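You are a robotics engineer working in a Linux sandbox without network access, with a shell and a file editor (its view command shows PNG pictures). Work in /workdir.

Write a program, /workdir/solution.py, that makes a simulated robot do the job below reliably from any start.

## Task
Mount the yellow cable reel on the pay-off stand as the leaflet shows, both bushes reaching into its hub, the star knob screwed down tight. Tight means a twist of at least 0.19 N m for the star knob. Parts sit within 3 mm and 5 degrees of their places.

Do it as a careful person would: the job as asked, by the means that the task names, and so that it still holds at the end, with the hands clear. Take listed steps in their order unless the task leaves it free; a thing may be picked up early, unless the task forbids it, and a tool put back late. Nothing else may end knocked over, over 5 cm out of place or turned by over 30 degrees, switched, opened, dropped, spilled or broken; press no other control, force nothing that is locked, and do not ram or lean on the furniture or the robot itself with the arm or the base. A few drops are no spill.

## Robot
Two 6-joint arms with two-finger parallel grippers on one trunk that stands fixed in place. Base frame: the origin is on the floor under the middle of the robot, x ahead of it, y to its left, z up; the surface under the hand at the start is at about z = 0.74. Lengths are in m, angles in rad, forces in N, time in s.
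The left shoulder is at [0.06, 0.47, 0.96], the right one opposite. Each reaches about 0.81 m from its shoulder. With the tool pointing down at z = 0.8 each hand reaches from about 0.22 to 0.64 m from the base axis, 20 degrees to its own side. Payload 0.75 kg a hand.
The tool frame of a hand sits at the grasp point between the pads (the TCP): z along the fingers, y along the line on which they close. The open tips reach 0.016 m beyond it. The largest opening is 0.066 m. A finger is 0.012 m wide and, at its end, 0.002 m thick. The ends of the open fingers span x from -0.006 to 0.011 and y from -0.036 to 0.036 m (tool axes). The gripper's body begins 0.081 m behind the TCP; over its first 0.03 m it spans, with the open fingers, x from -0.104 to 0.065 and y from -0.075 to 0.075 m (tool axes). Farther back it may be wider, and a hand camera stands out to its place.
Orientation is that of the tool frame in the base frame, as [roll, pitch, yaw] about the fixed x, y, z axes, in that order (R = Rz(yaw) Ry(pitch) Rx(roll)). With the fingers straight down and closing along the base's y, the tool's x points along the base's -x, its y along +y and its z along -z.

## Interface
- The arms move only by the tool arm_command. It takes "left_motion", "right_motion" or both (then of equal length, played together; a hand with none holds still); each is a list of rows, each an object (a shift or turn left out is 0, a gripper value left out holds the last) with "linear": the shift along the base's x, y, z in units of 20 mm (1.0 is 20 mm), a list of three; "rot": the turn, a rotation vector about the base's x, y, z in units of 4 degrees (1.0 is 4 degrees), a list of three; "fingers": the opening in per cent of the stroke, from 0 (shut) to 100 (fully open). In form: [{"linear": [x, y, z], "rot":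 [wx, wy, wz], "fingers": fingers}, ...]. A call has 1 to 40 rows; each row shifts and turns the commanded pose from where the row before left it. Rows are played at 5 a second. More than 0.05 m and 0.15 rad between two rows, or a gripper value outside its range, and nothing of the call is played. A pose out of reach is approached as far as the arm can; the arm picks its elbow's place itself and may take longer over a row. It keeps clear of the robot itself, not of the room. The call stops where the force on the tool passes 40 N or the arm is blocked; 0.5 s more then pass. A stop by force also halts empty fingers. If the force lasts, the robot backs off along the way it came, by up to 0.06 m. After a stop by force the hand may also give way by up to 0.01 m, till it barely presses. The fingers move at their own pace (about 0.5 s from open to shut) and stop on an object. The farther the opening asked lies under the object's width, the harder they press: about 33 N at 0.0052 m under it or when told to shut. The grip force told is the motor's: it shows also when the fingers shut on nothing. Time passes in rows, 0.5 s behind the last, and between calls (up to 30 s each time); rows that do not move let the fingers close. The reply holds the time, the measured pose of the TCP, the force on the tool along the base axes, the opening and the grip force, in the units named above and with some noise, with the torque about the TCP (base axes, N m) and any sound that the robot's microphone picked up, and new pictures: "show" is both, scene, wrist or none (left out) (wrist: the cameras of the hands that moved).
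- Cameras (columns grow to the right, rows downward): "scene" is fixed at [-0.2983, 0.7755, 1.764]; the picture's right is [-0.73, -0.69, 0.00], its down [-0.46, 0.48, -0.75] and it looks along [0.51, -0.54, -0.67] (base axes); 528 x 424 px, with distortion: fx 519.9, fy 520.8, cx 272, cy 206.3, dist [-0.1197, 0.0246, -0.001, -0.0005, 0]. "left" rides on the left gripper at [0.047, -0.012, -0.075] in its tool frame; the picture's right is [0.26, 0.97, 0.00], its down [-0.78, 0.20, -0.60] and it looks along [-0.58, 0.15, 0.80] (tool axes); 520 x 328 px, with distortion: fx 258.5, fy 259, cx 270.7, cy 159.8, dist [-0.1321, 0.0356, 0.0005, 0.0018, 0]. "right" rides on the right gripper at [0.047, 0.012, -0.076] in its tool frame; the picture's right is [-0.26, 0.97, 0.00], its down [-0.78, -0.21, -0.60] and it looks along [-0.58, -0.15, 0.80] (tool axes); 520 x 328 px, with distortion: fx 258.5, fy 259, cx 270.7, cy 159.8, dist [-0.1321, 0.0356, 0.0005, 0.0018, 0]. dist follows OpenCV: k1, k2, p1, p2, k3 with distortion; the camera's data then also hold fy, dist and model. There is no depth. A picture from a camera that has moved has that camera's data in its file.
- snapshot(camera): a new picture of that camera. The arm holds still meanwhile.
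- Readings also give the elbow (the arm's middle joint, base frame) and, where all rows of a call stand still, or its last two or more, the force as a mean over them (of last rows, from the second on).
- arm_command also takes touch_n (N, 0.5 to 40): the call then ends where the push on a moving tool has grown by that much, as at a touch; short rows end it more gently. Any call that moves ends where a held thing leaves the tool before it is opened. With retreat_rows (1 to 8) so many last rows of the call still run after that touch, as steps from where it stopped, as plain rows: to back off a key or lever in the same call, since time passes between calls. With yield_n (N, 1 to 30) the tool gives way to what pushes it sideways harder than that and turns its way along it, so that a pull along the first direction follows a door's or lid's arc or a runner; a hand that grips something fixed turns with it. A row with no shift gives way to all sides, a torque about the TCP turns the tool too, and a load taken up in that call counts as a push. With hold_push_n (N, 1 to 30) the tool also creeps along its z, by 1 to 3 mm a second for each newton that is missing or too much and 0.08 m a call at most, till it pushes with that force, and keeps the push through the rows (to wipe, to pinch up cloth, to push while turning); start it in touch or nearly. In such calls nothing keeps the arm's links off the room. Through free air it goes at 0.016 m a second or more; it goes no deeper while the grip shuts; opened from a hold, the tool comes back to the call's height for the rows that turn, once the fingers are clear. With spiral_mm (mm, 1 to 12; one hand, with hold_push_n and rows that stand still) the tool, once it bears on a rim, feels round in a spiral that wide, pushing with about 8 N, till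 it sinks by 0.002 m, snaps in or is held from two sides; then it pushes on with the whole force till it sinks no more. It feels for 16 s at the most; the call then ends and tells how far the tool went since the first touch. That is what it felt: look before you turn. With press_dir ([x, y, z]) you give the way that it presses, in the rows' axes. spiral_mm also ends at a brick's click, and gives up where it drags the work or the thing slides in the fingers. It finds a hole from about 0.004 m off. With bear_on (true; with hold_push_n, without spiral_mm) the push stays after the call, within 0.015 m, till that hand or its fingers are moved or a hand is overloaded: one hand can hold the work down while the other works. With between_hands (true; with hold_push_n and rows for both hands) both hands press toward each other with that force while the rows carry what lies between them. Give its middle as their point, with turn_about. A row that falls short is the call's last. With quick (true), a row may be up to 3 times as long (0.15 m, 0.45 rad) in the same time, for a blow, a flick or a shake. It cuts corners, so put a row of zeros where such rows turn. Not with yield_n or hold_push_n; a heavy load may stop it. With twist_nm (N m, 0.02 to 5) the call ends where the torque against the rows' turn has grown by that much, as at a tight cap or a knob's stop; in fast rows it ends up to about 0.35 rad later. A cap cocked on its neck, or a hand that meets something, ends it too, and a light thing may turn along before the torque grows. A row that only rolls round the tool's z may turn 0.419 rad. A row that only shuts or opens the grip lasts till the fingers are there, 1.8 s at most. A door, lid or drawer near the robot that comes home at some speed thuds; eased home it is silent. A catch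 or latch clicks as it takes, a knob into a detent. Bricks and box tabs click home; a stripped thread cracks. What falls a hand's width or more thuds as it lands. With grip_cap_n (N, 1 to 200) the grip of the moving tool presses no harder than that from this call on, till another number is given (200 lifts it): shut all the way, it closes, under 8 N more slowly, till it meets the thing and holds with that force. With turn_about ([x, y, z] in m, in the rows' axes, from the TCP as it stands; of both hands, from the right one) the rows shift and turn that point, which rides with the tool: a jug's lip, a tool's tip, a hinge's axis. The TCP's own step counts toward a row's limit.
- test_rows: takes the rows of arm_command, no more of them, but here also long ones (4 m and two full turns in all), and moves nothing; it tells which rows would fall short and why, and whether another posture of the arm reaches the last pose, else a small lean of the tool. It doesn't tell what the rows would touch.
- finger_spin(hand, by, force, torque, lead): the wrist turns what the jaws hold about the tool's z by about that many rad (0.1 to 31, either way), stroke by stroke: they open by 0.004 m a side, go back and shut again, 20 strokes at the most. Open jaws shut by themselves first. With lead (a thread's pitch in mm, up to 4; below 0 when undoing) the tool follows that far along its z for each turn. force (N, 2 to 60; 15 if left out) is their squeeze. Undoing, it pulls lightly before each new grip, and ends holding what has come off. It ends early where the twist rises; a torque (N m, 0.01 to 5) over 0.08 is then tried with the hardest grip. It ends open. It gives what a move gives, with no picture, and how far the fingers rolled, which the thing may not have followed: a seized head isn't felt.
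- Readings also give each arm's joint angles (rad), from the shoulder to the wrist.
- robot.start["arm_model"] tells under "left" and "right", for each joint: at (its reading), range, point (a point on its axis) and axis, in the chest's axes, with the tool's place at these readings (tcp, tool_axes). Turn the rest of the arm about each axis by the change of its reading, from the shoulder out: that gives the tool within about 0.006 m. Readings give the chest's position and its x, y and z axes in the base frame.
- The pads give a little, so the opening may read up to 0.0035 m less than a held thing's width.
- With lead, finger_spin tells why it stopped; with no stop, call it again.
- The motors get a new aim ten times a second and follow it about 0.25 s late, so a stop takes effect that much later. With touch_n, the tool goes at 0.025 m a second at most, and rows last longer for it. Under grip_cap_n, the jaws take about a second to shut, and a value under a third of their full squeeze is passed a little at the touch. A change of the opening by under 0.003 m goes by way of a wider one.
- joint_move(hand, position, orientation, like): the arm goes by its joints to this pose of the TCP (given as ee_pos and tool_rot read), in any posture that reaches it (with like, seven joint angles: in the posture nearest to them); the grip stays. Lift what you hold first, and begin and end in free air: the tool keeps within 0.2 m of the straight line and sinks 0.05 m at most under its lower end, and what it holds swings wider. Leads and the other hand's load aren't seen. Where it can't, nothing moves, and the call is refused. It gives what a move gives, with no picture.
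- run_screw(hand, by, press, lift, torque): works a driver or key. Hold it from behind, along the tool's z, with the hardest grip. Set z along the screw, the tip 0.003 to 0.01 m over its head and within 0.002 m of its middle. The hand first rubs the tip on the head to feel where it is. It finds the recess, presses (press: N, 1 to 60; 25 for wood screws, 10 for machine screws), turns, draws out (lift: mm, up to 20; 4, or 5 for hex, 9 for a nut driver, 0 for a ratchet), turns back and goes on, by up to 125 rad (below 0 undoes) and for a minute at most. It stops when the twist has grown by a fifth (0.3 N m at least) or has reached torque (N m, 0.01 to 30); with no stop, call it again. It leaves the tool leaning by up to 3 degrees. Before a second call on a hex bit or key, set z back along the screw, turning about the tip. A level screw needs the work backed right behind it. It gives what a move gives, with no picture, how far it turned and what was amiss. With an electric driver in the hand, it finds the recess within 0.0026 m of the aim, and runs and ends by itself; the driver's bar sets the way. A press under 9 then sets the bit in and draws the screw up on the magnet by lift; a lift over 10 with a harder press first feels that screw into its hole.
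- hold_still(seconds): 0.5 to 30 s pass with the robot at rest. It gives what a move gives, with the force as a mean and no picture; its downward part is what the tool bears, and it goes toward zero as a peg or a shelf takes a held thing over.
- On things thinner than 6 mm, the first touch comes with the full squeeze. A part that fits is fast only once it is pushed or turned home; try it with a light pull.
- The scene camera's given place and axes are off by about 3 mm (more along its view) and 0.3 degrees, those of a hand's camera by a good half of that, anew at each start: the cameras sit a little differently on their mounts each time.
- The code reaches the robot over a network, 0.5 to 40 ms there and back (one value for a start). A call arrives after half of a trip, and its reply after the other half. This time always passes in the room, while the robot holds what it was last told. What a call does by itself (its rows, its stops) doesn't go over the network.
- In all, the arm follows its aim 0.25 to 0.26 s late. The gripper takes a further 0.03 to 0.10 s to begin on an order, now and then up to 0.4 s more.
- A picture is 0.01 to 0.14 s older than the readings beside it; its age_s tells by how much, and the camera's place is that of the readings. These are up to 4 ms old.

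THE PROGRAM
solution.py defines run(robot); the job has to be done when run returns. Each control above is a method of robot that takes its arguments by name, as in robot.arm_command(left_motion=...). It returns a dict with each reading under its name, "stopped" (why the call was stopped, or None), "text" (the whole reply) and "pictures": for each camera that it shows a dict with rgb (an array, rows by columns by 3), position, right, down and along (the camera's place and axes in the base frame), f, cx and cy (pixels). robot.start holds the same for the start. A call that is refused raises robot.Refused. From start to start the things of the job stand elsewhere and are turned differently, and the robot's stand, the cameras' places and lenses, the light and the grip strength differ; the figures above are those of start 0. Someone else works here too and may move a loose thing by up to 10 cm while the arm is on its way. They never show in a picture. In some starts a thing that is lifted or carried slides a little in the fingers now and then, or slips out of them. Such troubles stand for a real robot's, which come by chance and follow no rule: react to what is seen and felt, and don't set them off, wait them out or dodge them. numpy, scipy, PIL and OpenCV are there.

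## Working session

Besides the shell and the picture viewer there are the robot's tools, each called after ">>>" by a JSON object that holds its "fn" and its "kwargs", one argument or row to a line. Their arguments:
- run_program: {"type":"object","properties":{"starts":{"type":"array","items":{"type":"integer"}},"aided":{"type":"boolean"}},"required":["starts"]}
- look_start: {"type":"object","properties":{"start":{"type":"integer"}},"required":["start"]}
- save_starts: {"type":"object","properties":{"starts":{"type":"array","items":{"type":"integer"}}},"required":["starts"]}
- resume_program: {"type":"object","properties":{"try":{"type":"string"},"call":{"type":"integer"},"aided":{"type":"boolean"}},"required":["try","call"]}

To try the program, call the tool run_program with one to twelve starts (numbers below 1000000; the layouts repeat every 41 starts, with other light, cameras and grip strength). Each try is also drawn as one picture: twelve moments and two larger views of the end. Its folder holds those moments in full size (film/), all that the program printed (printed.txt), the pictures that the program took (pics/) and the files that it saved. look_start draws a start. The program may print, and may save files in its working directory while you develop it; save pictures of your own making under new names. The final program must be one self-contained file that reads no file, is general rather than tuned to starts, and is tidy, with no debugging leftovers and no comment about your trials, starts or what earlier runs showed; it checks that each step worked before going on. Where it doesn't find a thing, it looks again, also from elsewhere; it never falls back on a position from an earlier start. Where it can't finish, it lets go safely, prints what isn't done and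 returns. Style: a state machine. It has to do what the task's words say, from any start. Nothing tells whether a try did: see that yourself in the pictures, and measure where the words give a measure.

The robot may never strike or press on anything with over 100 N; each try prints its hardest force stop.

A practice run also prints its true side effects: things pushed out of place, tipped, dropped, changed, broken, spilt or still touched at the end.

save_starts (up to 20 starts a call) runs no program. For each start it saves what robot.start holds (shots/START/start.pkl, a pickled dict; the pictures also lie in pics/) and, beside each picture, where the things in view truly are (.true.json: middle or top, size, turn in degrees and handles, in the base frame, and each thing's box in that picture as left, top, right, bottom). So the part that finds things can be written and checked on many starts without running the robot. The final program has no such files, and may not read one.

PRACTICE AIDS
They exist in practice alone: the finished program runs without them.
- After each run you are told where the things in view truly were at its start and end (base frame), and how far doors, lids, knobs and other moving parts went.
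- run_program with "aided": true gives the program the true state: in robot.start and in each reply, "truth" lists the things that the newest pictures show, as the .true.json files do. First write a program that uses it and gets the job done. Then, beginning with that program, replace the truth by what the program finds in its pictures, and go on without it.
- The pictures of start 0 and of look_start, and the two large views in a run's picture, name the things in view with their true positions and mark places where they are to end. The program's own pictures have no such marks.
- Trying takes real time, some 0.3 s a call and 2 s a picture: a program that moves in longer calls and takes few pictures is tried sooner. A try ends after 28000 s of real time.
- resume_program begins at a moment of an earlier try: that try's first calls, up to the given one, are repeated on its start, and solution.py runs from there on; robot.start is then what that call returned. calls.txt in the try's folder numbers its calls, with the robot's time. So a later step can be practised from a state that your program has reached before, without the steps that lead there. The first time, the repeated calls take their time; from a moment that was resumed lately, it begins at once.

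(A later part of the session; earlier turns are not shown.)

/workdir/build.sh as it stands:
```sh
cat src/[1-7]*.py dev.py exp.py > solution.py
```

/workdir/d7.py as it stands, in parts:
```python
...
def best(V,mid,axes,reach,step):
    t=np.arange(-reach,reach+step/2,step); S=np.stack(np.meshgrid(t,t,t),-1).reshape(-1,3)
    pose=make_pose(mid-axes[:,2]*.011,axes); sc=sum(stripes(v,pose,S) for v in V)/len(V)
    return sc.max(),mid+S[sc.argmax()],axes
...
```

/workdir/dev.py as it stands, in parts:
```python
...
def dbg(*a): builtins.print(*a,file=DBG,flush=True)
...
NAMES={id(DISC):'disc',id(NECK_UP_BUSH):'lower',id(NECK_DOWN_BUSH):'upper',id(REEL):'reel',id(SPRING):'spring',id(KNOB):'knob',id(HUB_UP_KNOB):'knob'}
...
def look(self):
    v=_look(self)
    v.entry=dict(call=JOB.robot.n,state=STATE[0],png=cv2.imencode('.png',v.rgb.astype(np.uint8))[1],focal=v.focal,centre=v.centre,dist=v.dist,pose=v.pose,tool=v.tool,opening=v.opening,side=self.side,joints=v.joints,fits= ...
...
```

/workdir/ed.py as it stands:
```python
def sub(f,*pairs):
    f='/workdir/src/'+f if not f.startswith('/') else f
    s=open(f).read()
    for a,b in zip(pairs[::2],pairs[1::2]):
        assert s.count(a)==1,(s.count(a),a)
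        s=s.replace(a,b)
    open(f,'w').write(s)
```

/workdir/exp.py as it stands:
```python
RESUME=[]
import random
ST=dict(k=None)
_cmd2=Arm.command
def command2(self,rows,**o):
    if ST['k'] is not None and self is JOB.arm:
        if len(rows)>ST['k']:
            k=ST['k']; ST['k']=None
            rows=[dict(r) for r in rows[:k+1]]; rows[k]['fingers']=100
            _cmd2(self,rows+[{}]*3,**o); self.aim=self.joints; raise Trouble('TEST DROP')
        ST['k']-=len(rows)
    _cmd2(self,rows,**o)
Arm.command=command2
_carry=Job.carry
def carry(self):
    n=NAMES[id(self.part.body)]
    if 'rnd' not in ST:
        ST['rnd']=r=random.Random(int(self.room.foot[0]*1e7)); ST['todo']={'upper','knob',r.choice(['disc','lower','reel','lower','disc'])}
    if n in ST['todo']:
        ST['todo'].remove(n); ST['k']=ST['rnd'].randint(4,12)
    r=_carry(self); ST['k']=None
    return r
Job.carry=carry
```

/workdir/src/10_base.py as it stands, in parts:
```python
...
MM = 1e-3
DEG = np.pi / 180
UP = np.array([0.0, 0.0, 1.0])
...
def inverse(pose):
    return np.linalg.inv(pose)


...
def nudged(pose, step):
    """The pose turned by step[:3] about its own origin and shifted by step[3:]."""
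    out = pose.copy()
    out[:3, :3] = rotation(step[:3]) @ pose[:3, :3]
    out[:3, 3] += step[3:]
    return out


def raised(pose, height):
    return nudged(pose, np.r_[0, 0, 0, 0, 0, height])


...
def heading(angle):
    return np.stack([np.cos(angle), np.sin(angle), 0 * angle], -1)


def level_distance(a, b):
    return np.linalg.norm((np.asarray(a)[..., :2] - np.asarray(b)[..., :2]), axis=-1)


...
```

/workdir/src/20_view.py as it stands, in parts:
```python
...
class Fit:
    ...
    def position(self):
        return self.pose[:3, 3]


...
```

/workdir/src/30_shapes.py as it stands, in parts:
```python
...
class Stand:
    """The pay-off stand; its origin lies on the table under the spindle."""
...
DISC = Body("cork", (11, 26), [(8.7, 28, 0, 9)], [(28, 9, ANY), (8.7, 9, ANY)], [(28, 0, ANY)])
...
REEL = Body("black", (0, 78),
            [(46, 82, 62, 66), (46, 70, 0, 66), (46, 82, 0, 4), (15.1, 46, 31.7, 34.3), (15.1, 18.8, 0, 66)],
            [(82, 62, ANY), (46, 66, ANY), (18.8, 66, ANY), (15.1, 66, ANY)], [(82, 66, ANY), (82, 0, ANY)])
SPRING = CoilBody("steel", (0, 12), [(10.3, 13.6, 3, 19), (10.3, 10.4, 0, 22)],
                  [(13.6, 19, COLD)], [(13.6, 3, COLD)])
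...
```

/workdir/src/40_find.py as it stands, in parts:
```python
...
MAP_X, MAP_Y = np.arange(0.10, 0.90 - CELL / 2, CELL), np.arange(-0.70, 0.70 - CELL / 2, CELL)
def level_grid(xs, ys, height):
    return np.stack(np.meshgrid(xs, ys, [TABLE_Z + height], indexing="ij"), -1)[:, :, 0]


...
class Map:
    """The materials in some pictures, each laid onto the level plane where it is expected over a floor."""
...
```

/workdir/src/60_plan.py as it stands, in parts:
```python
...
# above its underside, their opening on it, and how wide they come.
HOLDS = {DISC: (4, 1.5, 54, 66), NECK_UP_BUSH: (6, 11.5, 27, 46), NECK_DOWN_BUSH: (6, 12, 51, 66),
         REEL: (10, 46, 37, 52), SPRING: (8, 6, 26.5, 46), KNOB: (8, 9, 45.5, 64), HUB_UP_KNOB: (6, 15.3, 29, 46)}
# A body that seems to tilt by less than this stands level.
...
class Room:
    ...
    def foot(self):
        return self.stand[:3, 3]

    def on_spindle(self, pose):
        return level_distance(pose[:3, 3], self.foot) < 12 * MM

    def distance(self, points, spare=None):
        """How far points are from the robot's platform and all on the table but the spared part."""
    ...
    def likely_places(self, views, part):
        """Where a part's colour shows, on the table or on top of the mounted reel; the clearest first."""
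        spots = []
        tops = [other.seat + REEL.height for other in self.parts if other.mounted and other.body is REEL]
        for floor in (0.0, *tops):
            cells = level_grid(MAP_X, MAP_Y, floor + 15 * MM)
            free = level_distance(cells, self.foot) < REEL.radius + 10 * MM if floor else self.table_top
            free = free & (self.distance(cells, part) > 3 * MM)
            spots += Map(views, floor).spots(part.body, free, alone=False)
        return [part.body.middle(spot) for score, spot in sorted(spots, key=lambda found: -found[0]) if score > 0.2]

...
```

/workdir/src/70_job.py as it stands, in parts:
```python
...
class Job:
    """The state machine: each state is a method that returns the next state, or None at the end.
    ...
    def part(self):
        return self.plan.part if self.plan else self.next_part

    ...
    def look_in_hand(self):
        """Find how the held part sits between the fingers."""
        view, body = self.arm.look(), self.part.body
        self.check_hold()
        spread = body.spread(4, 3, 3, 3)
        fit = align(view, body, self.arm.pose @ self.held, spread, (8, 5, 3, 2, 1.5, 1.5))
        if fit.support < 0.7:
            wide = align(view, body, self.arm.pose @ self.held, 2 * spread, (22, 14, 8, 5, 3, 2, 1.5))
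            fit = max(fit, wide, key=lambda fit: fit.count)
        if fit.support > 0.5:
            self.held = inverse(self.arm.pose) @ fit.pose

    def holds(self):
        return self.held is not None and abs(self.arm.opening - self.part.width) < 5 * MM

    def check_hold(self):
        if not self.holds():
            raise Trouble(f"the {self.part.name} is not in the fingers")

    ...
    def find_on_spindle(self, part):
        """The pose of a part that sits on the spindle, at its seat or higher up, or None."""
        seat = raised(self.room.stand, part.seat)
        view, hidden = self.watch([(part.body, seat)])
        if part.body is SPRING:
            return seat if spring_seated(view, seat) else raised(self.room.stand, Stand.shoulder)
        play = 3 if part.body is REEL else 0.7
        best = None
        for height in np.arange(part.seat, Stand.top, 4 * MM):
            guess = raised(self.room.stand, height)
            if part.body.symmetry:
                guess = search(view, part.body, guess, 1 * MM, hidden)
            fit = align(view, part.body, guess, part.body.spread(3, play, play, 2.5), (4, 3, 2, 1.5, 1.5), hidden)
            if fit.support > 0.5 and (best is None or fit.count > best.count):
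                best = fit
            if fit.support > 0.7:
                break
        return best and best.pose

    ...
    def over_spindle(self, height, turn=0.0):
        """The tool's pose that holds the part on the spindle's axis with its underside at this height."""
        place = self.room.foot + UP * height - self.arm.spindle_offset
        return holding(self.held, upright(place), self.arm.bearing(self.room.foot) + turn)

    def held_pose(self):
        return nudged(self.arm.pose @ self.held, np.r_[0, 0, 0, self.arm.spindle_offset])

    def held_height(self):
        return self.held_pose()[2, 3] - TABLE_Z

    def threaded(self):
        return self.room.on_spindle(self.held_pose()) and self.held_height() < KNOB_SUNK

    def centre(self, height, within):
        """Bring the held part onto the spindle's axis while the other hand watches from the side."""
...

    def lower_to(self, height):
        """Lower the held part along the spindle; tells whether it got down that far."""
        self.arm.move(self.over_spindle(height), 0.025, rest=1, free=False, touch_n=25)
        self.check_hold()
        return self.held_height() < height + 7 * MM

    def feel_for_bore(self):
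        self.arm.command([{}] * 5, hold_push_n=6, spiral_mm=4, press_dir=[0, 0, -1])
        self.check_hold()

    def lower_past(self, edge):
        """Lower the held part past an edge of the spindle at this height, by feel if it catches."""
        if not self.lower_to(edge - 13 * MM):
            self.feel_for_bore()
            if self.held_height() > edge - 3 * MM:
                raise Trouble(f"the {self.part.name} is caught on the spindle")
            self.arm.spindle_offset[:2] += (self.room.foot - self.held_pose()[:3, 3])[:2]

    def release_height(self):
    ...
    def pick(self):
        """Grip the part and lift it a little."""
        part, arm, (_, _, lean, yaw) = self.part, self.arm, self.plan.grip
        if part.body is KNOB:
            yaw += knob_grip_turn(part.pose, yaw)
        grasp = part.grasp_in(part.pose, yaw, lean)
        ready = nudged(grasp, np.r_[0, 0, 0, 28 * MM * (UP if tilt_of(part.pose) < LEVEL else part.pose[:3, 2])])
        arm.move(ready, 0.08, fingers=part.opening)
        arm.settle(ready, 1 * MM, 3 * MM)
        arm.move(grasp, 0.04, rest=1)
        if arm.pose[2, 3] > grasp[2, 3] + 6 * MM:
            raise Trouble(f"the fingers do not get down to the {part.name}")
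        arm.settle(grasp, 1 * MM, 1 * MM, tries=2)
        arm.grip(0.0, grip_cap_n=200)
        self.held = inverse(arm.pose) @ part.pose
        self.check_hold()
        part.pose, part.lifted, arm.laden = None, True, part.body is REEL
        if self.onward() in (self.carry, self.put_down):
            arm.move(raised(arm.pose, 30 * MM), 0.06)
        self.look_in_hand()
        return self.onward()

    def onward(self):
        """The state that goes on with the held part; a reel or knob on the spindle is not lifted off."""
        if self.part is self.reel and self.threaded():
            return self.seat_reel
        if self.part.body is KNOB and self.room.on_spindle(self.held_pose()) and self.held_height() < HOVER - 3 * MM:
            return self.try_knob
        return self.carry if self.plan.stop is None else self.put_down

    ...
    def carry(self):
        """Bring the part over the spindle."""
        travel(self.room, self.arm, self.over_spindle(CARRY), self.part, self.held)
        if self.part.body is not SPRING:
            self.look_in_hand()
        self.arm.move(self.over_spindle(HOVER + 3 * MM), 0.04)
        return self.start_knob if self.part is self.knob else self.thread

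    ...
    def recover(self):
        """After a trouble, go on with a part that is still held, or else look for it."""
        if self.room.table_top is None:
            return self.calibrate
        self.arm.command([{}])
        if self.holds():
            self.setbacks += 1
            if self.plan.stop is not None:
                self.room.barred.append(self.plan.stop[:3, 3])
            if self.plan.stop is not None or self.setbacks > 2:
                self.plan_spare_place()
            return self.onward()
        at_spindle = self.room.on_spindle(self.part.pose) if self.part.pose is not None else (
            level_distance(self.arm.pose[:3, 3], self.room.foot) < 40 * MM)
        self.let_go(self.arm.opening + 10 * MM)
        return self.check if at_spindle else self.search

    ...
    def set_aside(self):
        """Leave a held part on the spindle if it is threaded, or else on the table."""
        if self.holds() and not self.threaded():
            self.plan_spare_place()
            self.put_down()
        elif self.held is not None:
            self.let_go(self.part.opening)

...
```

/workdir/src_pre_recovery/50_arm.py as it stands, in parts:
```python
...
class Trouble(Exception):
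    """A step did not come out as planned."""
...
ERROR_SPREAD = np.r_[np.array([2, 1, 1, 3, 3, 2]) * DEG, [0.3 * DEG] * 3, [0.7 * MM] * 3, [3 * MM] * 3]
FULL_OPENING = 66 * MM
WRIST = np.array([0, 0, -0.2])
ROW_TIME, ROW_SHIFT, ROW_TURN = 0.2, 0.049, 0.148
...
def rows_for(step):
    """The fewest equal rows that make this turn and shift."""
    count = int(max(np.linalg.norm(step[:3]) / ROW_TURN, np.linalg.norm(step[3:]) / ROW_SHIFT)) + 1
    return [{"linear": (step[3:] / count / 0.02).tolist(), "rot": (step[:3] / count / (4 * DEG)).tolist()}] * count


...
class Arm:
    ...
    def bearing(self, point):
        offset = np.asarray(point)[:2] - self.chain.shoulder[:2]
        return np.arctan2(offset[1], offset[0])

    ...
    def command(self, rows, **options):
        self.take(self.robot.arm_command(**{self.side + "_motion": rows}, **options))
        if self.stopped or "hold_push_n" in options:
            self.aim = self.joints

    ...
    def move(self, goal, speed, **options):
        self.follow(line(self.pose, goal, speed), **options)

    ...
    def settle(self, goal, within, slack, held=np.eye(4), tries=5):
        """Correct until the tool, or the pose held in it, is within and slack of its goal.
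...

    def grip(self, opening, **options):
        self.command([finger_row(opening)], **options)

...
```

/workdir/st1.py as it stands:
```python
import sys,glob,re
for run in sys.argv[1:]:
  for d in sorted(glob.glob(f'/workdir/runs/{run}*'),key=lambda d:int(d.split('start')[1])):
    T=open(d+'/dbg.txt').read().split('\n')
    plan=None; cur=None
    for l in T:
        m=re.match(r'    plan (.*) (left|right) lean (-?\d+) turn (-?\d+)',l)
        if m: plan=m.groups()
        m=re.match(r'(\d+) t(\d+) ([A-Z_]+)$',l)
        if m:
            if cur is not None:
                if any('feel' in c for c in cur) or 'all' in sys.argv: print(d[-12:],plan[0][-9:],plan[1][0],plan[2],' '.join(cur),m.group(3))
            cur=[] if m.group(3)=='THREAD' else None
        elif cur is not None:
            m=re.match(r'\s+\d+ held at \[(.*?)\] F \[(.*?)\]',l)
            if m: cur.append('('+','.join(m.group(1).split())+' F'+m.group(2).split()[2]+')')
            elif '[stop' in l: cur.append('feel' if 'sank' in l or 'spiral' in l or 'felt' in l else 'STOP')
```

```bash
cd /workdir && cat tl.py v.py | head -70; ls runs/044_start134 runs/044_start134/film | head -30
```

```text
import pickle,glob,time,sys
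exec(''.join(open(f).read() for f in sorted(glob.glob('/workdir/src/[1-6]*.py'))))
np.set_printoptions(linewidth=200,suppress=True)
def mkview(l):
    v=View(dict(rgb=l['rgb'],f=l['focal'][0],fy=l['focal'][1],cx=l['centre'][0],cy=l['centre'][1],dist=l['dist']),l['pose'],l['tool'],l['opening']); return v
def crop(v,c,half,size=400,pts=(),gamma=1.0,label=''):
    u=v.project(np.array(c,float)); s=size/(2*half)
    M=np.array([[-s,0,size/2+s*u[0]],[0,-s,size/2+s*u[1]]])
    im=cv2.warpAffine((255*(v.rgb[:,:,::-1]/255)**gamma).astype(np.uint8),M,(size,size),flags=cv2.INTER_CUBIC)
    for P,col in pts:
        for q in v.project(P)@M[:,:2].T+M[:,2]: cv2.circle(im,(int(q[0]*16),int(q[1]*16)),14,col,-1,cv2.LINE_AA,4)
    cv2.putText(im,label,(3,14),0,0.45,(0,0,255),1)
    return im
def sheet(ims,cols,name='/workdir/view/a.png'):
    ims=list(ims)
    while len(ims)%cols: ims.append(np.zeros_like(ims[0]))
    cv2.imwrite(name,np.vstack([np.hstack(ims[i:i+cols]) for i in range(0,len(ims),cols)]))
import os
def load(s):
    f=sorted(glob.glob(f'/workdir/runs/02[34]_start{s}/log.pkl'))[-1]
    D=pickle.load(open(f,'rb')); D['views']=[mkview(l) for l in D['log']]; return D
def bgr(v): return v.rgb[:,:,::-1].astype(np.uint8)
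BODY=dict(disc=DISC,lower=NECK_UP_BUSH,upper=NECK_DOWN_BUSH,reel=REEL,spring=SPRING,knob=KNOB)
def truths(D):
    T={}
    for t in D['truth']:
        n=t['name'].split()[-1]
        if n=='bush': n='lower' if t['tilt']<90 else 'upper'
        T[n]=np.array(t['centre'])
    return T
def see(v,n,g,reach=.02):
    b=BODY[n]; p=search(v,b,g,reach); p=search(v,b,p,.003)
    return align(v,b,p,[.3*DEG]*2+[.1 if b.symmetry else 1e-4]+[.003,.003,.0015],(2,1.5,1.5))
for b,m,f in ((DISC,'cork',(11,26)),(NECK_UP_BUSH,'white',(11,23)),(NECK_DOWN_BUSH,'white',(11,23)),(REEL,'black',(0,78)),(SPRING,'steel',(0,12)),(KNOB,'red',(7,20))):
    if not hasattr(b,'material'): b.material,b.face=m,np.array(f)*MM
def final_views(s):
    D=load(s)
    class Rb: start=pickle.load(open(f'/workdir/shots/{s}/start.pkl','rb'))
    A={}
    for h,e,m in zip(('left','right'),D['errors'],D['mount']):
        a=A[h]=Arm(Rb,h); a.errors=e; a.mount_shift=m
    V=[]
    for v,l in zip(D['views'],D['log']):
        if 'joints' in l:
            a=A[l['side']]; v.pose=a.camera_at(l['joints'],a.errors); v.tool=a.tool_at(l['joints'],a.errors); v.tag=l['tag']; V.append(v)
    D['arms']=A
    return D,V
from tl import *
def L(run):
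    D=pickle.load(open(f'/workdir/runs/{run}/log.pkl','rb'))
    for l in D['log']: l['rgb']=cv2.imdecode(l['png'],1)
    return D
def at(D,c): return [l for l in D['log'] if l['call']==c][0]
def outl(v,b,pose):
    p,_,_=b.outline(apply(inverse(pose),v.eye)); return apply(pose,p)
def fitview(l,k=-1):
    v=mkview(l)
    if l['fits']: v.pose=l['fits'][k]['cam']; v.tool=l['fits'][k]['tool']
    return v
runs/044_start134:
calls.txt
dbg.txt
film
film.png
log.pkl
pics
printed.txt
replies.txt
solution.py

runs/044_start134/film:
00_0s.png
01_48s.png
02_116s.png
03_190s.png
04_295s.png
05_461s.png
06_641s.png
07_835s.png
08_1032s.png
09_1271s.png
10_1563s.png
11_1785s.png
```

```bash
cd /workdir && cp -r src src_044 && cat > /tmp/e.py <<'E'
import sys; sys.path.insert(0,'/workdir')
from ed import sub
sub('60_plan.py',
"HOLDS = {DISC: (4, 1.5, 54, 66),","HOLDS = {DISC: (4, 2.5, 54, 66),",
"HUB_UP_KNOB: (6, 15.3, 29, 46)}","HUB_UP_KNOB: (6, 16.3, 29, 46)}",
'''        """Where a part's colour shows, on the table or on top of the mounted reel; the clearest first."""
        spots = []
        tops = [other.seat + REEL.height for other in self.parts if other.mounted and other.body is REEL]
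        for floor in (0.0, *tops):
            cells = level_grid(MAP_X, MAP_Y, floor + 15 * MM)
            free = level_distance(cells, self.foot) < REEL.radius + 10 * MM if floor else self.table_top
            free = free & (self.distance(cells, part) > 3 * MM)
            spots += Map(views, floor).spots(part.body, free, alone=False)
''',
'''        """Where a part's colour shows, on the table, the mounted reel or the spindle; the clearest first."""
        def clear(floor):
            return self.distance(level_grid(MAP_X, MAP_Y, floor + 15 * MM), part) > 3 * MM

        off_axis = level_distance(level_grid(MAP_X, MAP_Y, 0.0), self.foot)
        floors = {0.0: self.table_top & clear(0.0), Stand.shoulder: off_axis < 8 * MM}
        for top in [other.seat + REEL.height for other in self.parts if other.mounted and other.body is REEL]:
            floors[top] = (off_axis < REEL.radius + 10 * MM) & clear(top)
        spots = [spot for floor, free in floors.items()
                 for spot in Map(views, floor).spots(part.body, free, alone=False)]
''')
sub('50_arm.py',
'''    def grip(self, opening, **options):
''',
'''    def ease_off(self):
        """Raise the command bit by bit while the fingertips bear on something."""
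        for _ in range(4):
            if self.force[2] > BEARING_FORCE:
                self.command(rows_for(np.r_[0, 0, 0, 1.5 * MM * UP]) + [{}])

    def grip(self, opening, **options):
''',
"FULL_OPENING = 66 * MM\n","# An upward force on the tool beyond this is more than the joints' friction.\nBEARING_FORCE = 8\nFULL_OPENING = 66 * MM\n")
sub('70_job.py',
'''        arm.settle(grasp, 1 * MM, 1 * MM, tries=2)
        arm.grip(0.0, grip_cap_n=200)
        self.held = inverse(arm.pose) @ part.pose
        self.check_hold()
        part.pose, part.lifted, arm.laden = None, True, part.body is REEL
        if self.onward() in (self.carry, self.put_down):
            arm.move(raised(arm.pose, 30 * MM), 0.06)
        self.look_in_hand()
''',
'''        arm.ease_off()
        arm.settle(grasp, 1 * MM, 1 * MM, tries=2)
        arm.ease_off()
        arm.grip(0.0, grip_cap_n=200)
        self.held = inverse(arm.pose) @ part.pose
        self.check_hold()
        part.lifted, arm.laden = True, part.body is REEL
        if self.onward() in (self.carry, self.put_down):
            arm.move(raised(arm.pose, 30 * MM), 0.06)
        part.pose = None
        self.look_in_hand()
''',
'''        """After a trouble, go on with a part that is still held, or else look for it."""
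        if self.room.table_top is None:
            return self.calibrate
        self.arm.command([{}])
        if self.holds():
''',
'''        """After a trouble, go on with a part that has come up and is still held, or else look for it."""
        if self.room.table_top is None:
            return self.calibrate
        self.arm.command([{}])
        if self.holds() and self.part.pose is None:
''',
'''            if fit.support > 0.5 and (best is None or fit.count > best.count):
''',
'''            if fit.position[2] < seat[2, 3] - 3 * MM:
                continue
            if fit.support > 0.5 and (best is None or fit.count > best.count):
''',
'''        """Lower the held part past an edge of the spindle at this height, by feel if it catches."""
        if not self.lower_to(edge - 13 * MM):
            self.feel_for_bore()
            if self.held_height() > edge - 3 * MM:
                raise Trouble(f"the {self.part.name} is caught on the spindle")
            self.arm.spindle_offset[:2] += (self.room.foot - self.held_pose()[:3, 3])[:2]
''',
'''        """Lower the held part past an edge of the spindle at this height.

        Where it catches, it is lifted and aimed anew, a little toward the arm, because an arm
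        that presses down gives way outward; the last try is by feel.
        """
        arm = self.arm
        for inward in (0.0, 1 * MM, 2 * MM):
            if inward:
                arm.move(self.over_spindle(edge + 7 * MM), 0.025, free=False)
                self.look_in_hand()
                self.centre(edge + 7 * MM, 1 * MM)
            if self.lower_to(edge - 13 * MM, inward):
                return
        self.feel_for_bore()
        self.look_in_hand()
        if self.held_height() > edge - 5 * MM:
            raise Trouble(f"the {self.part.name} is caught on the spindle")
''',
'''    def lower_to(self, height):
        """Lower the held part along the spindle; tells whether it got down that far."""
        self.arm.move(self.over_spindle(height), 0.025, rest=1, free=False, touch_n=25)
''',
'''    def lower_to(self, height, inward=0.0):
        """Lower the held part along the spindle, aimed this far toward the arm; tells whether it got down."""
        goal = nudged(self.over_spindle(height), np.r_[0, 0, 0, -inward * heading(self.arm.bearing(self.room.foot))])
        self.arm.move(goal, 0.025, rest=1, free=False, touch_n=25)
''')
E
python /tmp/e.py; grep -n "look_in_hand" src/70_job.py
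```

```text
97:    def look_in_hand(self):
213:                self.look_in_hand()
218:        self.look_in_hand()
351:        self.look_in_hand()
370:        self.look_in_hand()
387:            self.look_in_hand()
477:        self.look_in_hand()
```

```bash
cd /workdir && cat > /tmp/e.py <<'E'
import sys; sys.path.insert(0,'/workdir')
from ed import sub
sub('70_job.py',
'''        arm.ease_off()
        arm.settle(grasp, 1 * MM, 1 * MM, tries=2)
''','''        arm.settle(grasp, 1 * MM, 1 * MM, tries=2)
''',
'''        """Find how the held part sits between the fingers."""
        view, body = self.arm.look(), self.part.body
        self.check_hold()
''','''        """Find how the held part sits between the fingers; a spring does not stand out from the spindle."""
        view, body = self.arm.look(), self.part.body
        self.check_hold()
        if body is SPRING and self.room.on_spindle(self.held_pose()):
            return
''',
'''        if self.part.body is not SPRING:
            self.look_in_hand()
''','''        self.look_in_hand()
''',
'''    def check_hold(self):
''','''    def carries(self):
        """Whether the part has come up from where it lay and is still held."""
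        return self.holds() and self.part.pose is None

    def check_hold(self):
''',
'''go on with a part that has come up and is still held, or else''','''go on with a part that is still carried, or else''',
"        if self.holds() and self.part.pose is None:\n","        if self.carries():\n",
"        if self.holds() and not self.threaded():\n","        if self.carries() and not self.threaded():\n",
'''        arm = self.arm
        for inward in (0.0, 1 * MM, 2 * MM):
            if inward:
                arm.move(self.over_spindle(edge + 7 * MM), 0.025, free=False)
                self.look_in_hand()
                self.centre(edge + 7 * MM, 1 * MM)
            if self.lower_to(edge - 13 * MM, inward):
                return
''','''        arm, above = self.arm, edge + 7 * MM
        for inward in (0.0, 1 * MM, 2 * MM):
            if inward:
                arm.move(self.over_spindle(above), 0.025, free=False)
                self.look_in_hand()
                self.centre(above, 1.5 * MM)
                arm.spindle_offset = arm.spindle_offset + inward * heading(arm.bearing(self.room.foot))
                arm.settle(self.over_spindle(above), 0.6 * MM, 3 * MM, self.held, tries=3)
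            if self.lower_to(edge - 13 * MM):
                return
''',
'''    def lower_to(self, height, inward=0.0):
        """Lower the held part along the spindle, aimed this far toward the arm; tells whether it got down."""
        goal = nudged(self.over_spindle(height), np.r_[0, 0, 0, -inward * heading(self.arm.bearing(self.room.foot))])
        self.arm.move(goal, 0.025, rest=1, free=False, touch_n=25)
''','''    def lower_to(self, height):
        """Lower the held part along the spindle; tells whether it got down that far."""
        self.arm.move(self.over_spindle(height), 0.025, rest=1, free=False, touch_n=25)
''')
E
python /tmp/e.py; cat c.py | head -50
```

```text
from tl import *
R=pickle.load(open('rooms.pkl','rb'))
for s,r in [(s,R[s]) for s in (map(int,sys.argv[1:]) if sys.argv[1:] else R)]:
    class Rb: start=pickle.load(open(f'/workdir/shots/{s}/start.pkl','rb'))
    arms=[Arm(Rb,h) for h in('left','right')]; cal=Calibration(arms); cal.stand=r['stand']; room=Room(cal,make_parts()); room.leaflet=r['leaflet']; room.table_top=r['top']
    for p,q in zip(room.parts,r['poses']): p.pose=q
    print('%2d'%s,end=' '); tm=0
    for p in room.parts:
        main=p
        for k in range(4):
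            t=time.time()
            try: P=make_plan(room,arms,main); p=P.part
            except Trouble: print('NONE',end=' '); break
            tm=max(tm,time.time()-t); g=P.grip; G=p.grasp(p.pose[:3,3],g.yaw,g.lean)
            print(('' if p is main else p.name)+'%s%d/%d/g%d'%(g.arm.side[0].upper(),round(g.lean/DEG),round((g.yaw-g.arm.bearing(p.pose[:3,3]))/DEG),min(99,1e3*room.clearance(g.arm,G,p.opening,p))),end='')
            if P.stop is None: break
            print('>(%.2f,%.2f)'%tuple(P.stop[:2,3]),end=''); p.pose=P.stop
        print(' |',end=' '); p.pose=raised(cal.stand,p.seat); p.mounted=True
    S=plan_strokes(room,arms,p); print(S.arm.side[0],round(S.lean/DEG),round(S.half/DEG),'t%.1f'%tm)
```

```bash
cd /workdir && cat > exp_miss.py <<'E'
RESUME=[]
import random
ST={}
_lp=Job.lower_past
def lower_past(self,edge):
    n=NAMES[id(self.part.body)]
    if 'rnd' not in ST:
        ST['rnd']=r=random.Random(int(self.room.foot[0]*1e7)); ST['todo']={'upper','disc','lower','spring'}; ST['drop']=r.choice(['disc','disc','lower','upper',''])
    if edge==Stand.shoulder and n in ST['todo']:
        ST['todo'].remove(n); a=ST['rnd'].uniform(-1.8,1.8); dbg('    TEST MISS',n,round(a/DEG))
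        self.arm.spindle_offset=self.arm.spindle_offset-2.5*MM*heading(self.arm.bearing(self.room.foot)+a)
        self.arm.settle(self.over_spindle(138*MM),0.6*MM,3*MM,self.held,tries=3)
        if n==ST['drop']:
            self.lower_to(edge-13*MM); self.arm.grip(self.part.opening); raise Trouble('TEST DROP')
    return _lp(self,edge)
Job.lower_past=lower_past
E
cp exp_miss.py exp.py && sh build.sh && python -c "import solution"
```

```text
(no output)
```

>>> {"fn": "run_program", "kwargs": {
  "starts": [168,173,175,176,180,181,164,166],
  "aided": true
}}

```text
start 168: the program ran to its end; ended at 636 s after 348 calls; force stops 0; side effects: none; picture: runs/045_start168/film.png
truly, at the start (base frame, m): cork brake disc middle [0.249, -0.06, 0.744], turned -160.0 degrees; flanged bush middle [0.495, -0.279, 0.752], turned -124.0 degrees; yellow cable reel middle [0.384, 0.272, 0.773], turned 107.0 degrees; flanged bush middle [0.363, -0.171, 0.752], turned -90.0 degrees; brake spring middle [0.281, -0.242, 0.751], turned -5.0 degrees; star knob middle [0.507, -0.124, 0.752], turned 133.0 degrees
truly, at the end (base frame, m): yellow cable reel middle [0.397, 0.02, 0.812], turned 76.0 degrees; flanged bush middle [0.397, 0.02, 0.843], turned -49.0 degrees; brake spring middle [0.397, 0.02, 0.866], turned -53.0 degrees; star knob middle [0.397, 0.02, 0.89], turned 131.0 degrees
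The cork disc is mounted.
Trouble: TEST DROP.
The lower bush is mounted.
The reel is mounted.
The upper bush is mounted.
The spring is mounted.
The star knob is turned down with a twist of 0.69 N m.
The reel is mounted and the star knob is tight.

start 173: the program ran to its end; ended at 697 s after 371 calls; force stops 0; side effects: none; picture: runs/045_start173/film.png
truly, at the start (base frame, m): cork brake disc middle [0.548, -0.226, 0.744], turned -106.0 degrees; flanged bush middle [0.428, -0.016, 0.752], turned 75.0 degrees; yellow cable reel middle [0.302, 0.323, 0.773], turned -90.0 degrees; flanged bush middle [0.329, -0.019, 0.752], turned -54.0 degrees; brake spring middle [0.519, -0.085, 0.751], turned -67.0 degrees; star knob middle [0.526, 0.124, 0.752], turned -124.0 degrees; pay-off leaflet middle [0.712, 0.087, 0.873], turned -87.0 degrees
truly, at the end (base frame, m): yellow cable reel middle [0.397, 0.12, 0.812], turned -106.0 degrees; flanged bush middle [0.397, 0.12, 0.843], turned -98.0 degrees; brake spring middle [0.397, 0.12, 0.866], turned -13.0 degrees; star knob middle [0.397, 0.12, 0.89], turned -152.0 degrees; orbit crank middle [0.377, -0.765, 0.753], turned -90.0 degrees
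The cork disc is mounted.
Trouble: the lower bush is not where it was.
Trouble: TEST DROP.
The lower bush is mounted.
The reel is mounted.
The upper bush is mounted.
The spring is mounted.
The star knob is turned down with a twist of 0.63 N m.
The reel is mounted and the star knob is tight.

start 175: the program ran to its end; ended at 595 s after 335 calls; force stops 0; side effects: none; picture: runs/045_start175/film.png
truly, at the start (base frame, m): cork brake disc middle [0.327, -0.221, 0.744], turned 18.0 degrees; flanged bush middle [0.265, -0.052, 0.752], turned -13.0 degrees; yellow cable reel middle [0.357, 0.252, 0.773], turned -76.0 degrees; flanged bush middle [0.373, -0.112, 0.752], turned -90.0 degrees; brake spring middle [0.441, -0.131, 0.751], turned -76.0 degrees; star knob middle [0.266, -0.343, 0.752], turned 49.0 degrees
truly, at the end (base frame, m): yellow cable reel middle [0.398, 0.069, 0.812], turned -88.0 degrees; flanged bush middle [0.397, 0.07, 0.843], turned -46.0 degrees; star knob middle [0.397, 0.07, 0.89], turned 12.0 degrees; orbit crank middle [0.377, -0.815, 0.753], turned -90.0 degrees
Trouble: TEST DROP.
The cork disc is mounted.
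The lower bush is mounted.
The reel is mounted.
The upper bush is stuck above its seat.
The upper bush is mounted.
The spring is mounted.
The star knob is turned down with a twist of 0.81 N m.
The reel is mounted and the star knob is tight.

start 176: the program ran to its end; ended at 629 s after 358 calls; force stops 0; side effects: none; picture: runs/045_start176/film.png
truly, at the start (base frame, m): cork brake disc middle [0.395, -0.079, 0.744], turned 87.0 degrees; flanged bush middle [0.484, -0.085, 0.752], turned -77.0 degrees; yellow cable reel middle [0.397, 0.291, 0.773], turned 35.0 degrees; flanged bush middle [0.301, -0.147, 0.752], turned -109.0 degrees; brake spring middle [0.455, -0.149, 0.751], turned 18.0 degrees; star knob middle [0.249, -0.019, 0.752], turned 135.0 degrees
truly, at the end (base frame, m): yellow cable reel middle [0.398, 0.07, 0.812], turned 13.0 degrees; flanged bush middle [0.397, 0.07, 0.843], turned -158.0 degrees; brake spring middle [0.397, 0.07, 0.866], turned 61.0 degrees; star knob middle [0.397, 0.07, 0.89], turned -139.0 degrees; orbit crank middle [0.377, -0.815, 0.753], turned -90.0 degrees
The cork disc is mounted.
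The lower bush is mounted.
The reel is mounted.
The upper bush is mounted.
The spring is mounted.
The star knob is turned down with a twist of 0.66 N m.
The reel is mounted and the star knob is tight.

start 180: the program ran to its end; ended at 961 s after 496 calls; force stops 0; side effects: none; picture: runs/045_start180/film.png
truly, at the start (base frame, m): cork brake disc middle [0.318, -0.091, 0.744], turned 145.0 degrees; flanged bush middle [0.364, -0.21, 0.752], turned 118.0 degrees; yellow cable reel middle [0.503, 0.22, 0.773], turned 104.0 degrees; flanged bush middle [0.562, -0.182, 0.752], turned -66.0 degrees; brake spring middle [0.42, -0.375, 0.751], turned 136.0 degrees; star knob middle [0.508, -0.278, 0.752], turned -96.0 degrees
truly, at the end (base frame, m): yellow cable reel middle [0.446, -0.08, 0.812], turned 39.0 degrees; flanged bush middle [0.447, -0.08, 0.843], turned -120.0 degrees; brake spring middle [0.447, -0.08, 0.866], turned 155.0 degrees; star knob middle [0.447, -0.08, 0.89], turned -60.0 degrees
Trouble: TEST DROP.
The cork disc is mounted.
The lower bush is mounted.
The reel is mounted.
The upper bush is mounted.
The spring is mounted.
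Trouble: the star knob does not go onto its stud.
The star knob is turned down with a twist of 0.73 N m.
The reel is mounted and the star knob is tight.

start 181: the program ran to its end; ended at 695 s after 404 calls; force stops 0; side effects: none; picture: runs/045_start181/film.png
truly, at the start (base frame, m): cork brake disc middle [0.281, -0.055, 0.744], turned -55.0 degrees; flanged bush middle [0.618, -0.341, 0.752], turned -121.0 degrees; yellow cable reel middle [0.456, 0.229, 0.773], turned -149.0 degrees; flanged bush middle [0.511, -0.277, 0.752], turned -119.0 degrees; brake spring middle [0.492, -0.184, 0.751], turned 173.0 degrees; star knob middle [0.286, -0.235, 0.752], turned -106.0 degrees
truly, at the end (base frame, m): yellow cable reel middle [0.446, -0.031, 0.812], turned 164.0 degrees; flanged bush middle [0.447, -0.03, 0.843], turned -85.0 degrees; brake spring middle [0.447, -0.03, 0.866], turned 162.0 degrees; star knob middle [0.447, -0.03, 0.89], turned -147.0 degrees
Trouble: TEST DROP.
The cork disc is mounted.
The lower bush is mounted.
The reel is mounted.
The upper bush is stuck above its seat.
The upper bush is mounted.
The spring is mounted.
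The star knob is turned down with a twist of 0.64 N m.
The reel is mounted and the star knob is tight.

start 164: the program ran to its end; ended at 602 s after 327 calls; force stops 0; side effects: none; picture: runs/045_start164/film.png
truly, at the start (base frame, m): cork brake disc middle [0.433, -0.043, 0.744], turned 145.0 degrees; flanged bush middle [0.446, -0.204, 0.752], turned -19.0 degrees; yellow cable reel middle [0.462, 0.325, 0.773], turned -90.0 degrees; flanged bush middle [0.331, -0.103, 0.752], turned -106.0 degrees; brake spring middle [0.261, 0.135, 0.751], turned -63.0 degrees; star knob middle [0.528, -0.14, 0.752], turned -21.0 degrees
truly, at the end (base frame, m): yellow cable reel middle [0.397, 0.12, 0.812], turned -116.0 degrees; flanged bush middle [0.397, 0.12, 0.843], turned -139.0 degrees; brake spring middle [0.397, 0.12, 0.866], turned -111.0 degrees; star knob middle [0.397, 0.12, 0.89], turned 46.0 degrees; orbit crank middle [0.377, -0.765, 0.753], turned -90.0 degrees
The cork disc is mounted.
Trouble: TEST DROP.
The lower bush is mounted.
The reel is mounted.
Trouble: the upper bush is not where it was.
The upper bush is mounted.
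The spring is mounted.
The star knob is turned down with a twist of 0.82 N m.
The reel is mounted and the star knob is tight.

start 166: the program ran to its end; ended at 894 s after 455 calls; force stops 0; side effects: none; picture: runs/045_start166/film.png
truly, at the start (base frame, m): cork brake disc middle [0.333, -0.039, 0.744], turned 22.0 degrees; flanged bush middle [0.34, -0.233, 0.752], turned -87.0 degrees; yellow cable reel middle [0.552, 0.244, 0.773], turned 0.0 degrees; flanged bush middle [0.557, -0.161, 0.752], turned -117.0 degrees; brake spring middle [0.354, -0.124, 0.751], turned 96.0 degrees; star knob middle [0.608, -0.262, 0.752], turned -94.0 degrees
truly, at the end (base frame, m): yellow cable reel middle [0.497, -0.03, 0.812], turned 6.0 degrees; flanged bush middle [0.497, -0.03, 0.843], turned -149.0 degrees; brake spring middle [0.497, -0.03, 0.866], turned 118.0 degrees; star knob middle [0.497, -0.03, 0.89], turned -59.0 degrees
Trouble: the cork disc is not in the fingers.
The cork disc is mounted.
Trouble: TEST DROP.
The lower bush is mounted.
The reel is mounted.
The upper bush is mounted.
The spring is mounted.
Trouble: the star knob does not go onto its stud.
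The star knob is turned down with a twist of 0.79 N m.
The reel is mounted and the star knob is tight.
```

```bash
cd /workdir && python sm.py 045 | cut -c1-900; python st1.py 045 all | grep -v reel | cut -c1-230
```

```text
== 045_start164 disc:L25/0 lower:R45/50 <<87 Trouble: TEST DROP.>> reel:L0/0 upper:L25/0 <<155 Trouble: the upper bush is not where it was.>> search@162 upper:R45/50 spring:L5/60 knob:R45/-40 [stop 264] stopped in row 5 (right hand): it sank and bears again, or  screw@269 [stop 305] stopped in row 32 (left hand): the torque grew by the amoun tighten@306 <<306 The star knob is turned down with a twist of 0.82 N m.>> <<321 The reel is mounted and the star knob is tight.>> END t602 r0.812 b0.843 s0.866 k0.890
== 045_start166 disc:R30/-30 <<57 Trouble: the cork disc is not in the fingers.>> lower:R30/-40 <<99 Trouble: TEST DROP.>> reel:L45/-30 upper:R30/40 [stop 221] stopped in row 6 (right hand): the force on the tool change spring:R30/-30 knob:R30/-9 <<333 Trouble: the star knob does not go onto its stud.>> put_down@336 knob:R30/29 screw@367 [stop 436] stopped in row 8 (right hand): the torque grew by the amoun tighten@437 <<437 The star knob is turned down with a twist of 0.79 N m.>> <<450 The reel is mounted and the star knob is tight.>> END t894 r0.812 b0.843 s0.866 k0.890
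== 045_start168 disc:L15/-70 lower:R25/-20 <<96 Trouble: TEST DROP.>> reel:L20/10 upper:R25/-30 spring:R20/50 knob:R25/19 [stop 275] stopped in row 5 (right hand): it sank and bears again, or  screw@280 [stop 327] stopped in row 21 (left hand): the torque grew by the amoun tighten@328 <<328 The star knob is turned down with a twist of 0.69 N m.>> <<343 The reel is mounted and the star knob is tight.>> END t636 r0.812 b0.843 s0.866 k0.890
== 045_start173 disc:R5/0 put_down@53 disc:L15/-70 lower:L20/0 <<92 Trouble: the lower bush is not where it was.>> search@99 lower:L25/10 <<120 Trouble: TEST DROP.>> knob:L15/19 put_down@151 reel:L0/0 upper:R45/40 spring:R45/-30 knob:L0/0 [stop 315] stopped in row 5 (left hand): it sank and bears again, or i screw@320 [stop 352] stopped in row 22 (left hand): the torque grew by the amoun tighten@353 <<353 The star knob is turned down with a twist of 0.63 N m.>> <<366 The reel is mounted and the star knob is tight.>> END t697 r0.812 b0.843 s0.866 k0.890
== 045_start175 disc:R35/50 <<58 Trouble: TEST DROP.>> lower:L5/0 reel:L5/0 upper:R35/-30 <<177 The upper bush is stuck above its seat.>> jiggle@179 spring:R35/30 knob:R35/62 [stop 271] stopped in row 5 (right hand): it sank and bears again, or  screw@276 [stop 311] stopped in row 31 (left hand): the torque grew by the amoun tighten@312 <<312 The star knob is turned down with a twist of 0.81 N m.>> <<329 The reel is mounted and the star knob is tight.>> END t596 r0.812 b0.843 s0.866 k0.890
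== 045_start176 disc:R35/40 lower:R35/20 [stop 132] stopped in row 5 (right hand): the force on the tool change reel:L10/0 upper:R35/50 spring:R35/-30 knob:L5/-81 [stop 296] stopped in row 5 (left hand): it sank and bears again, or i screw@301 [stop 336] stopped in row 23 (left hand): the torque grew by the amoun tighten@337 <<337 The star knob is turned down with a twist of 0.66 N m.>> <<353 The reel is mounted and the star knob is tight.>> END t629 r0.812 b0.843 s0.866 k0.890
== 045_start180 disc:R10/-50 <<58 Trouble: TEST DROP.>> lower:R10/20 reel:L45/40 upper:R25/70 [stop 243] stopped in row 5 (right hand): it sank and bears again, or  spring:R10/0 knob:R10/-14 <<363 Trouble: the star knob does not go onto its stud.>> put_down@366 knob:R10/0 screw@435 [stop 471] stopped in row 21 (right hand): the torque grew by the amou tighten@472 <<472 The star knob is turned down with a twist of 0.73 N m.>> <<491 The reel is mounted and the star knob is tight.>> END t961 r0.812 b0.843 s0.866 k0.890
== 045_start181 disc:R20/20 <<56 Trouble: TEST DROP.>> lower:R20/0 [stop 122] stopped in row 11 (right hand): the force on the tool chang reel:L35/30 upper:R20/0 <<209 The upper bush is stuck above its seat.>> jiggle@212 spring:R20/20 knob:R20/43 screw@324 [stop 383] stopped in row 8 (right hand): the torque grew by the amoun tighten@384 <<384 The star knob is turned down with a twist of 0.64 N m.>> <<399 The reel is mounted and the star knob is tight.>> END t695 r0.812 b0.843 s0.866 k0.890
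045_start164 cork disc l 25 (0.2,0.1,138.1 F2.8) (-0.1,-2.2,122. F10.8) (3.2,-6.5,64.6 F7.) CHECK
045_start164 ower bush r 45 (-0.1,-0.5,139.4 F2.) (-2.,0.5,121.1 F2.5) RECOVER
045_start164 pper bush r 45 (-0.1,-1.,138.4 F2.2) (0.1,-0.4,119.8 F3.3) (1.2,1.,113.9 F13.2) CHECK
045_start164 spring l 5 (-1.,-1.3,138.1 F2.5) (-0.5,1.1,117.1 F3.1) (-0.5,1.2,116.9 F0.3) CHECK
045_start166 cork disc r 30 (-1.1,0.1,142.7 F2.6) (-0.2,2.8,123.5 F6.9) (2.3,5.4,61.6 F5.1) RECOVER
045_start166 ower bush r 30 (-2.,-2.4,136.9 F1.9) (-2.1,2.3,122.8 F7.) RECOVER
045_start166 pper bush r 30 (1.2,4.3,155.8 F2.1) (1.8,0.6,151.2 F2.7) (1.,0.2,150.5 F1.5) (-0.8,3.2,91.5 F5.7) (-1.7,0.9,121.1 F5.4) STOP (-0.2,2.2,119. F4.) CHECK
045_start166 spring r 30 (0.2,0.7,136.7 F2.2) (-2.9,1.7,118.6 F6.) (-2.9,1.8,118.3 F5.2) CHECK
045_start168 cork disc l 15 (-0.5,0.5,139.8 F1.2) (1.4,2.5,119.4 F2.) (1.6,2.4,66.9 F2.2) CHECK
045_start168 ower bush r 25 (-0.3,0.7,141.6 F1.9) (-1.4,0.3,121.9 F2.6) RECOVER
045_start168 pper bush r 25 (-0.5,-0.3,140.4 F1.8) (-3.,1.6,119.4 F3.6) (-3.2,1.6,111.1 F12.8) CHECK
045_start168 spring r 20 (-0.2,1.,139.5 F2.1) (-1.6,0.2,120.7 F2.8) (-1.6,0.2,120.4 F0.1) CHECK
045_start173 cork disc l 15 (0.,1.8,139. F3.5) (0.5,2.9,118.3 F4.) (-0.,2.5,56.9 F3.1) CHECK
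045_start173 ower bush l 25 (0.5,-0.7,139. F2.3) (0.3,-0.3,119.6 F1.9) RECOVER
045_start173 pper bush r 45 (2.5,-1.4,138.1 F2.2) (1.9,-2.1,120.6 F2.4) (2.1,-2.1,104.3 F3.2) CHECK
045_start173 spring r 45 (0.4,-1.2,139.3 F2.2) (1.5,1.8,131.7 F8.7) (0.5,-0.2,120.3 F2.6) (0.4,-0.2,119.9 F2.4) CHECK
045_start175 cork disc r 35 (-0.4,-0.7,137. F2.6) (0.7,1.4,126.8 F12.1) RECOVER
045_start175 ower bush l 5 (-0.4,-0.4,139.6 F1.9) (1.4,2.4,117.9 F2.7) (1.7,2.9,52.9 F2.3) CHECK
045_start175 pper bush r 35 (1.3,-1.4,142.4 F2.6) (1.1,-0.1,122.1 F7.2) (2.1,0.5,120.9 F20.1) CHECK
045_start175 spring r 35 (-2.2,-1.3,142. F2.2) (2.6,-3.1,119.8 F4.7) (2.7,-3.,119.6 F3.9) CHECK
045_start176 cork disc r 35 (-1.1,-0.2,140.9 F2.) (2.3,-1.5,123.1 F4.4) (1.6,-1.8,32.5 F2.4) CHECK
045_start176 ower bush r 35 (-0.1,-0.2,138.3 F2.) (4.2,-0.5,126.7 F7.7) (3.5,1.,129.8 F9.1) (3.7,1.3,129.7 F9.8) (4.3,-0.2,57.1 F5.5) STOP (2.9,-2.,57.9 F0.7) CHECK
045_start176 pper bush r 35 (0.4,1.8,148.9 F8.7) (0.8,-0.6,141.5 F2.2) (3.,-1.9,121.3 F4.8) (4.6,0.2,118.1 F18.4) CHECK
045_start176 spring r 35 (2.6,3.3,150.5 F9.) (2.,-1.9,143.6 F2.) (-1.,-2.9,117.2 F5.5) (-1.1,-2.9,116.8 F6.1) CHECK
045_start180 cork disc r 10 (-0.,0.5,139.5 F3.3) (0.7,-2.6,122.2 F4.) RECOVER
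045_start180 ower bush r 10 (1.1,-0.6,135.9 F1.2) (3.4,-1.3,128.2 F15.6) (2.1,-1.5,120.1 F3.1) (1.9,-1.9,53.4 F4.4) CHECK
045_start180 pper bush r 25 (-0.7,-1.4,139.6 F1.3) (3.5,-0.3,133.3 F16.4) (4.8,1.1,130.2 F15.) (2.4,0.9,131.7 F16.3) feel (5.1,-2.5,116.7 F2.6) (3.8,-3.1,97. F1.4) CHECK
045_start180 spring r 10 (0.7,1.5,147.2 F12.6) (2.4,2.8,147.3 F13.3) (2.9,-2.,139.5 F2.3) (3.,-0.9,121.9 F3.8) (3.,-1.2,120.6 F2.2) CHECK
045_start181 cork disc r 20 (-0.6,0.6,141.3 F3.1) (-1.,0.7,120.7 F2.3) RECOVER
045_start181 ower bush r 20 (-1.4,-1.3,138.4 F2.1) (-1.6,0.7,121.7 F6.5) STOP (2.5,5.6,112.2 F4.8) CHECK
045_start181 pper bush r 20 (-0.4,1.8,141.9 F3.) (-2.4,2.4,123.8 F5.4) (-1.7,3.,121.2 F19.8) CHECK
045_start181 spring r 20 (4.3,4.,154.7 F12.5) (6.2,5.2,153. F20.1) (-1.,-0.1,139.1 F2.4) (-1.6,0.5,121.9 F8.) (-1.8,0.6,121.4 F4.7) CHECK
```

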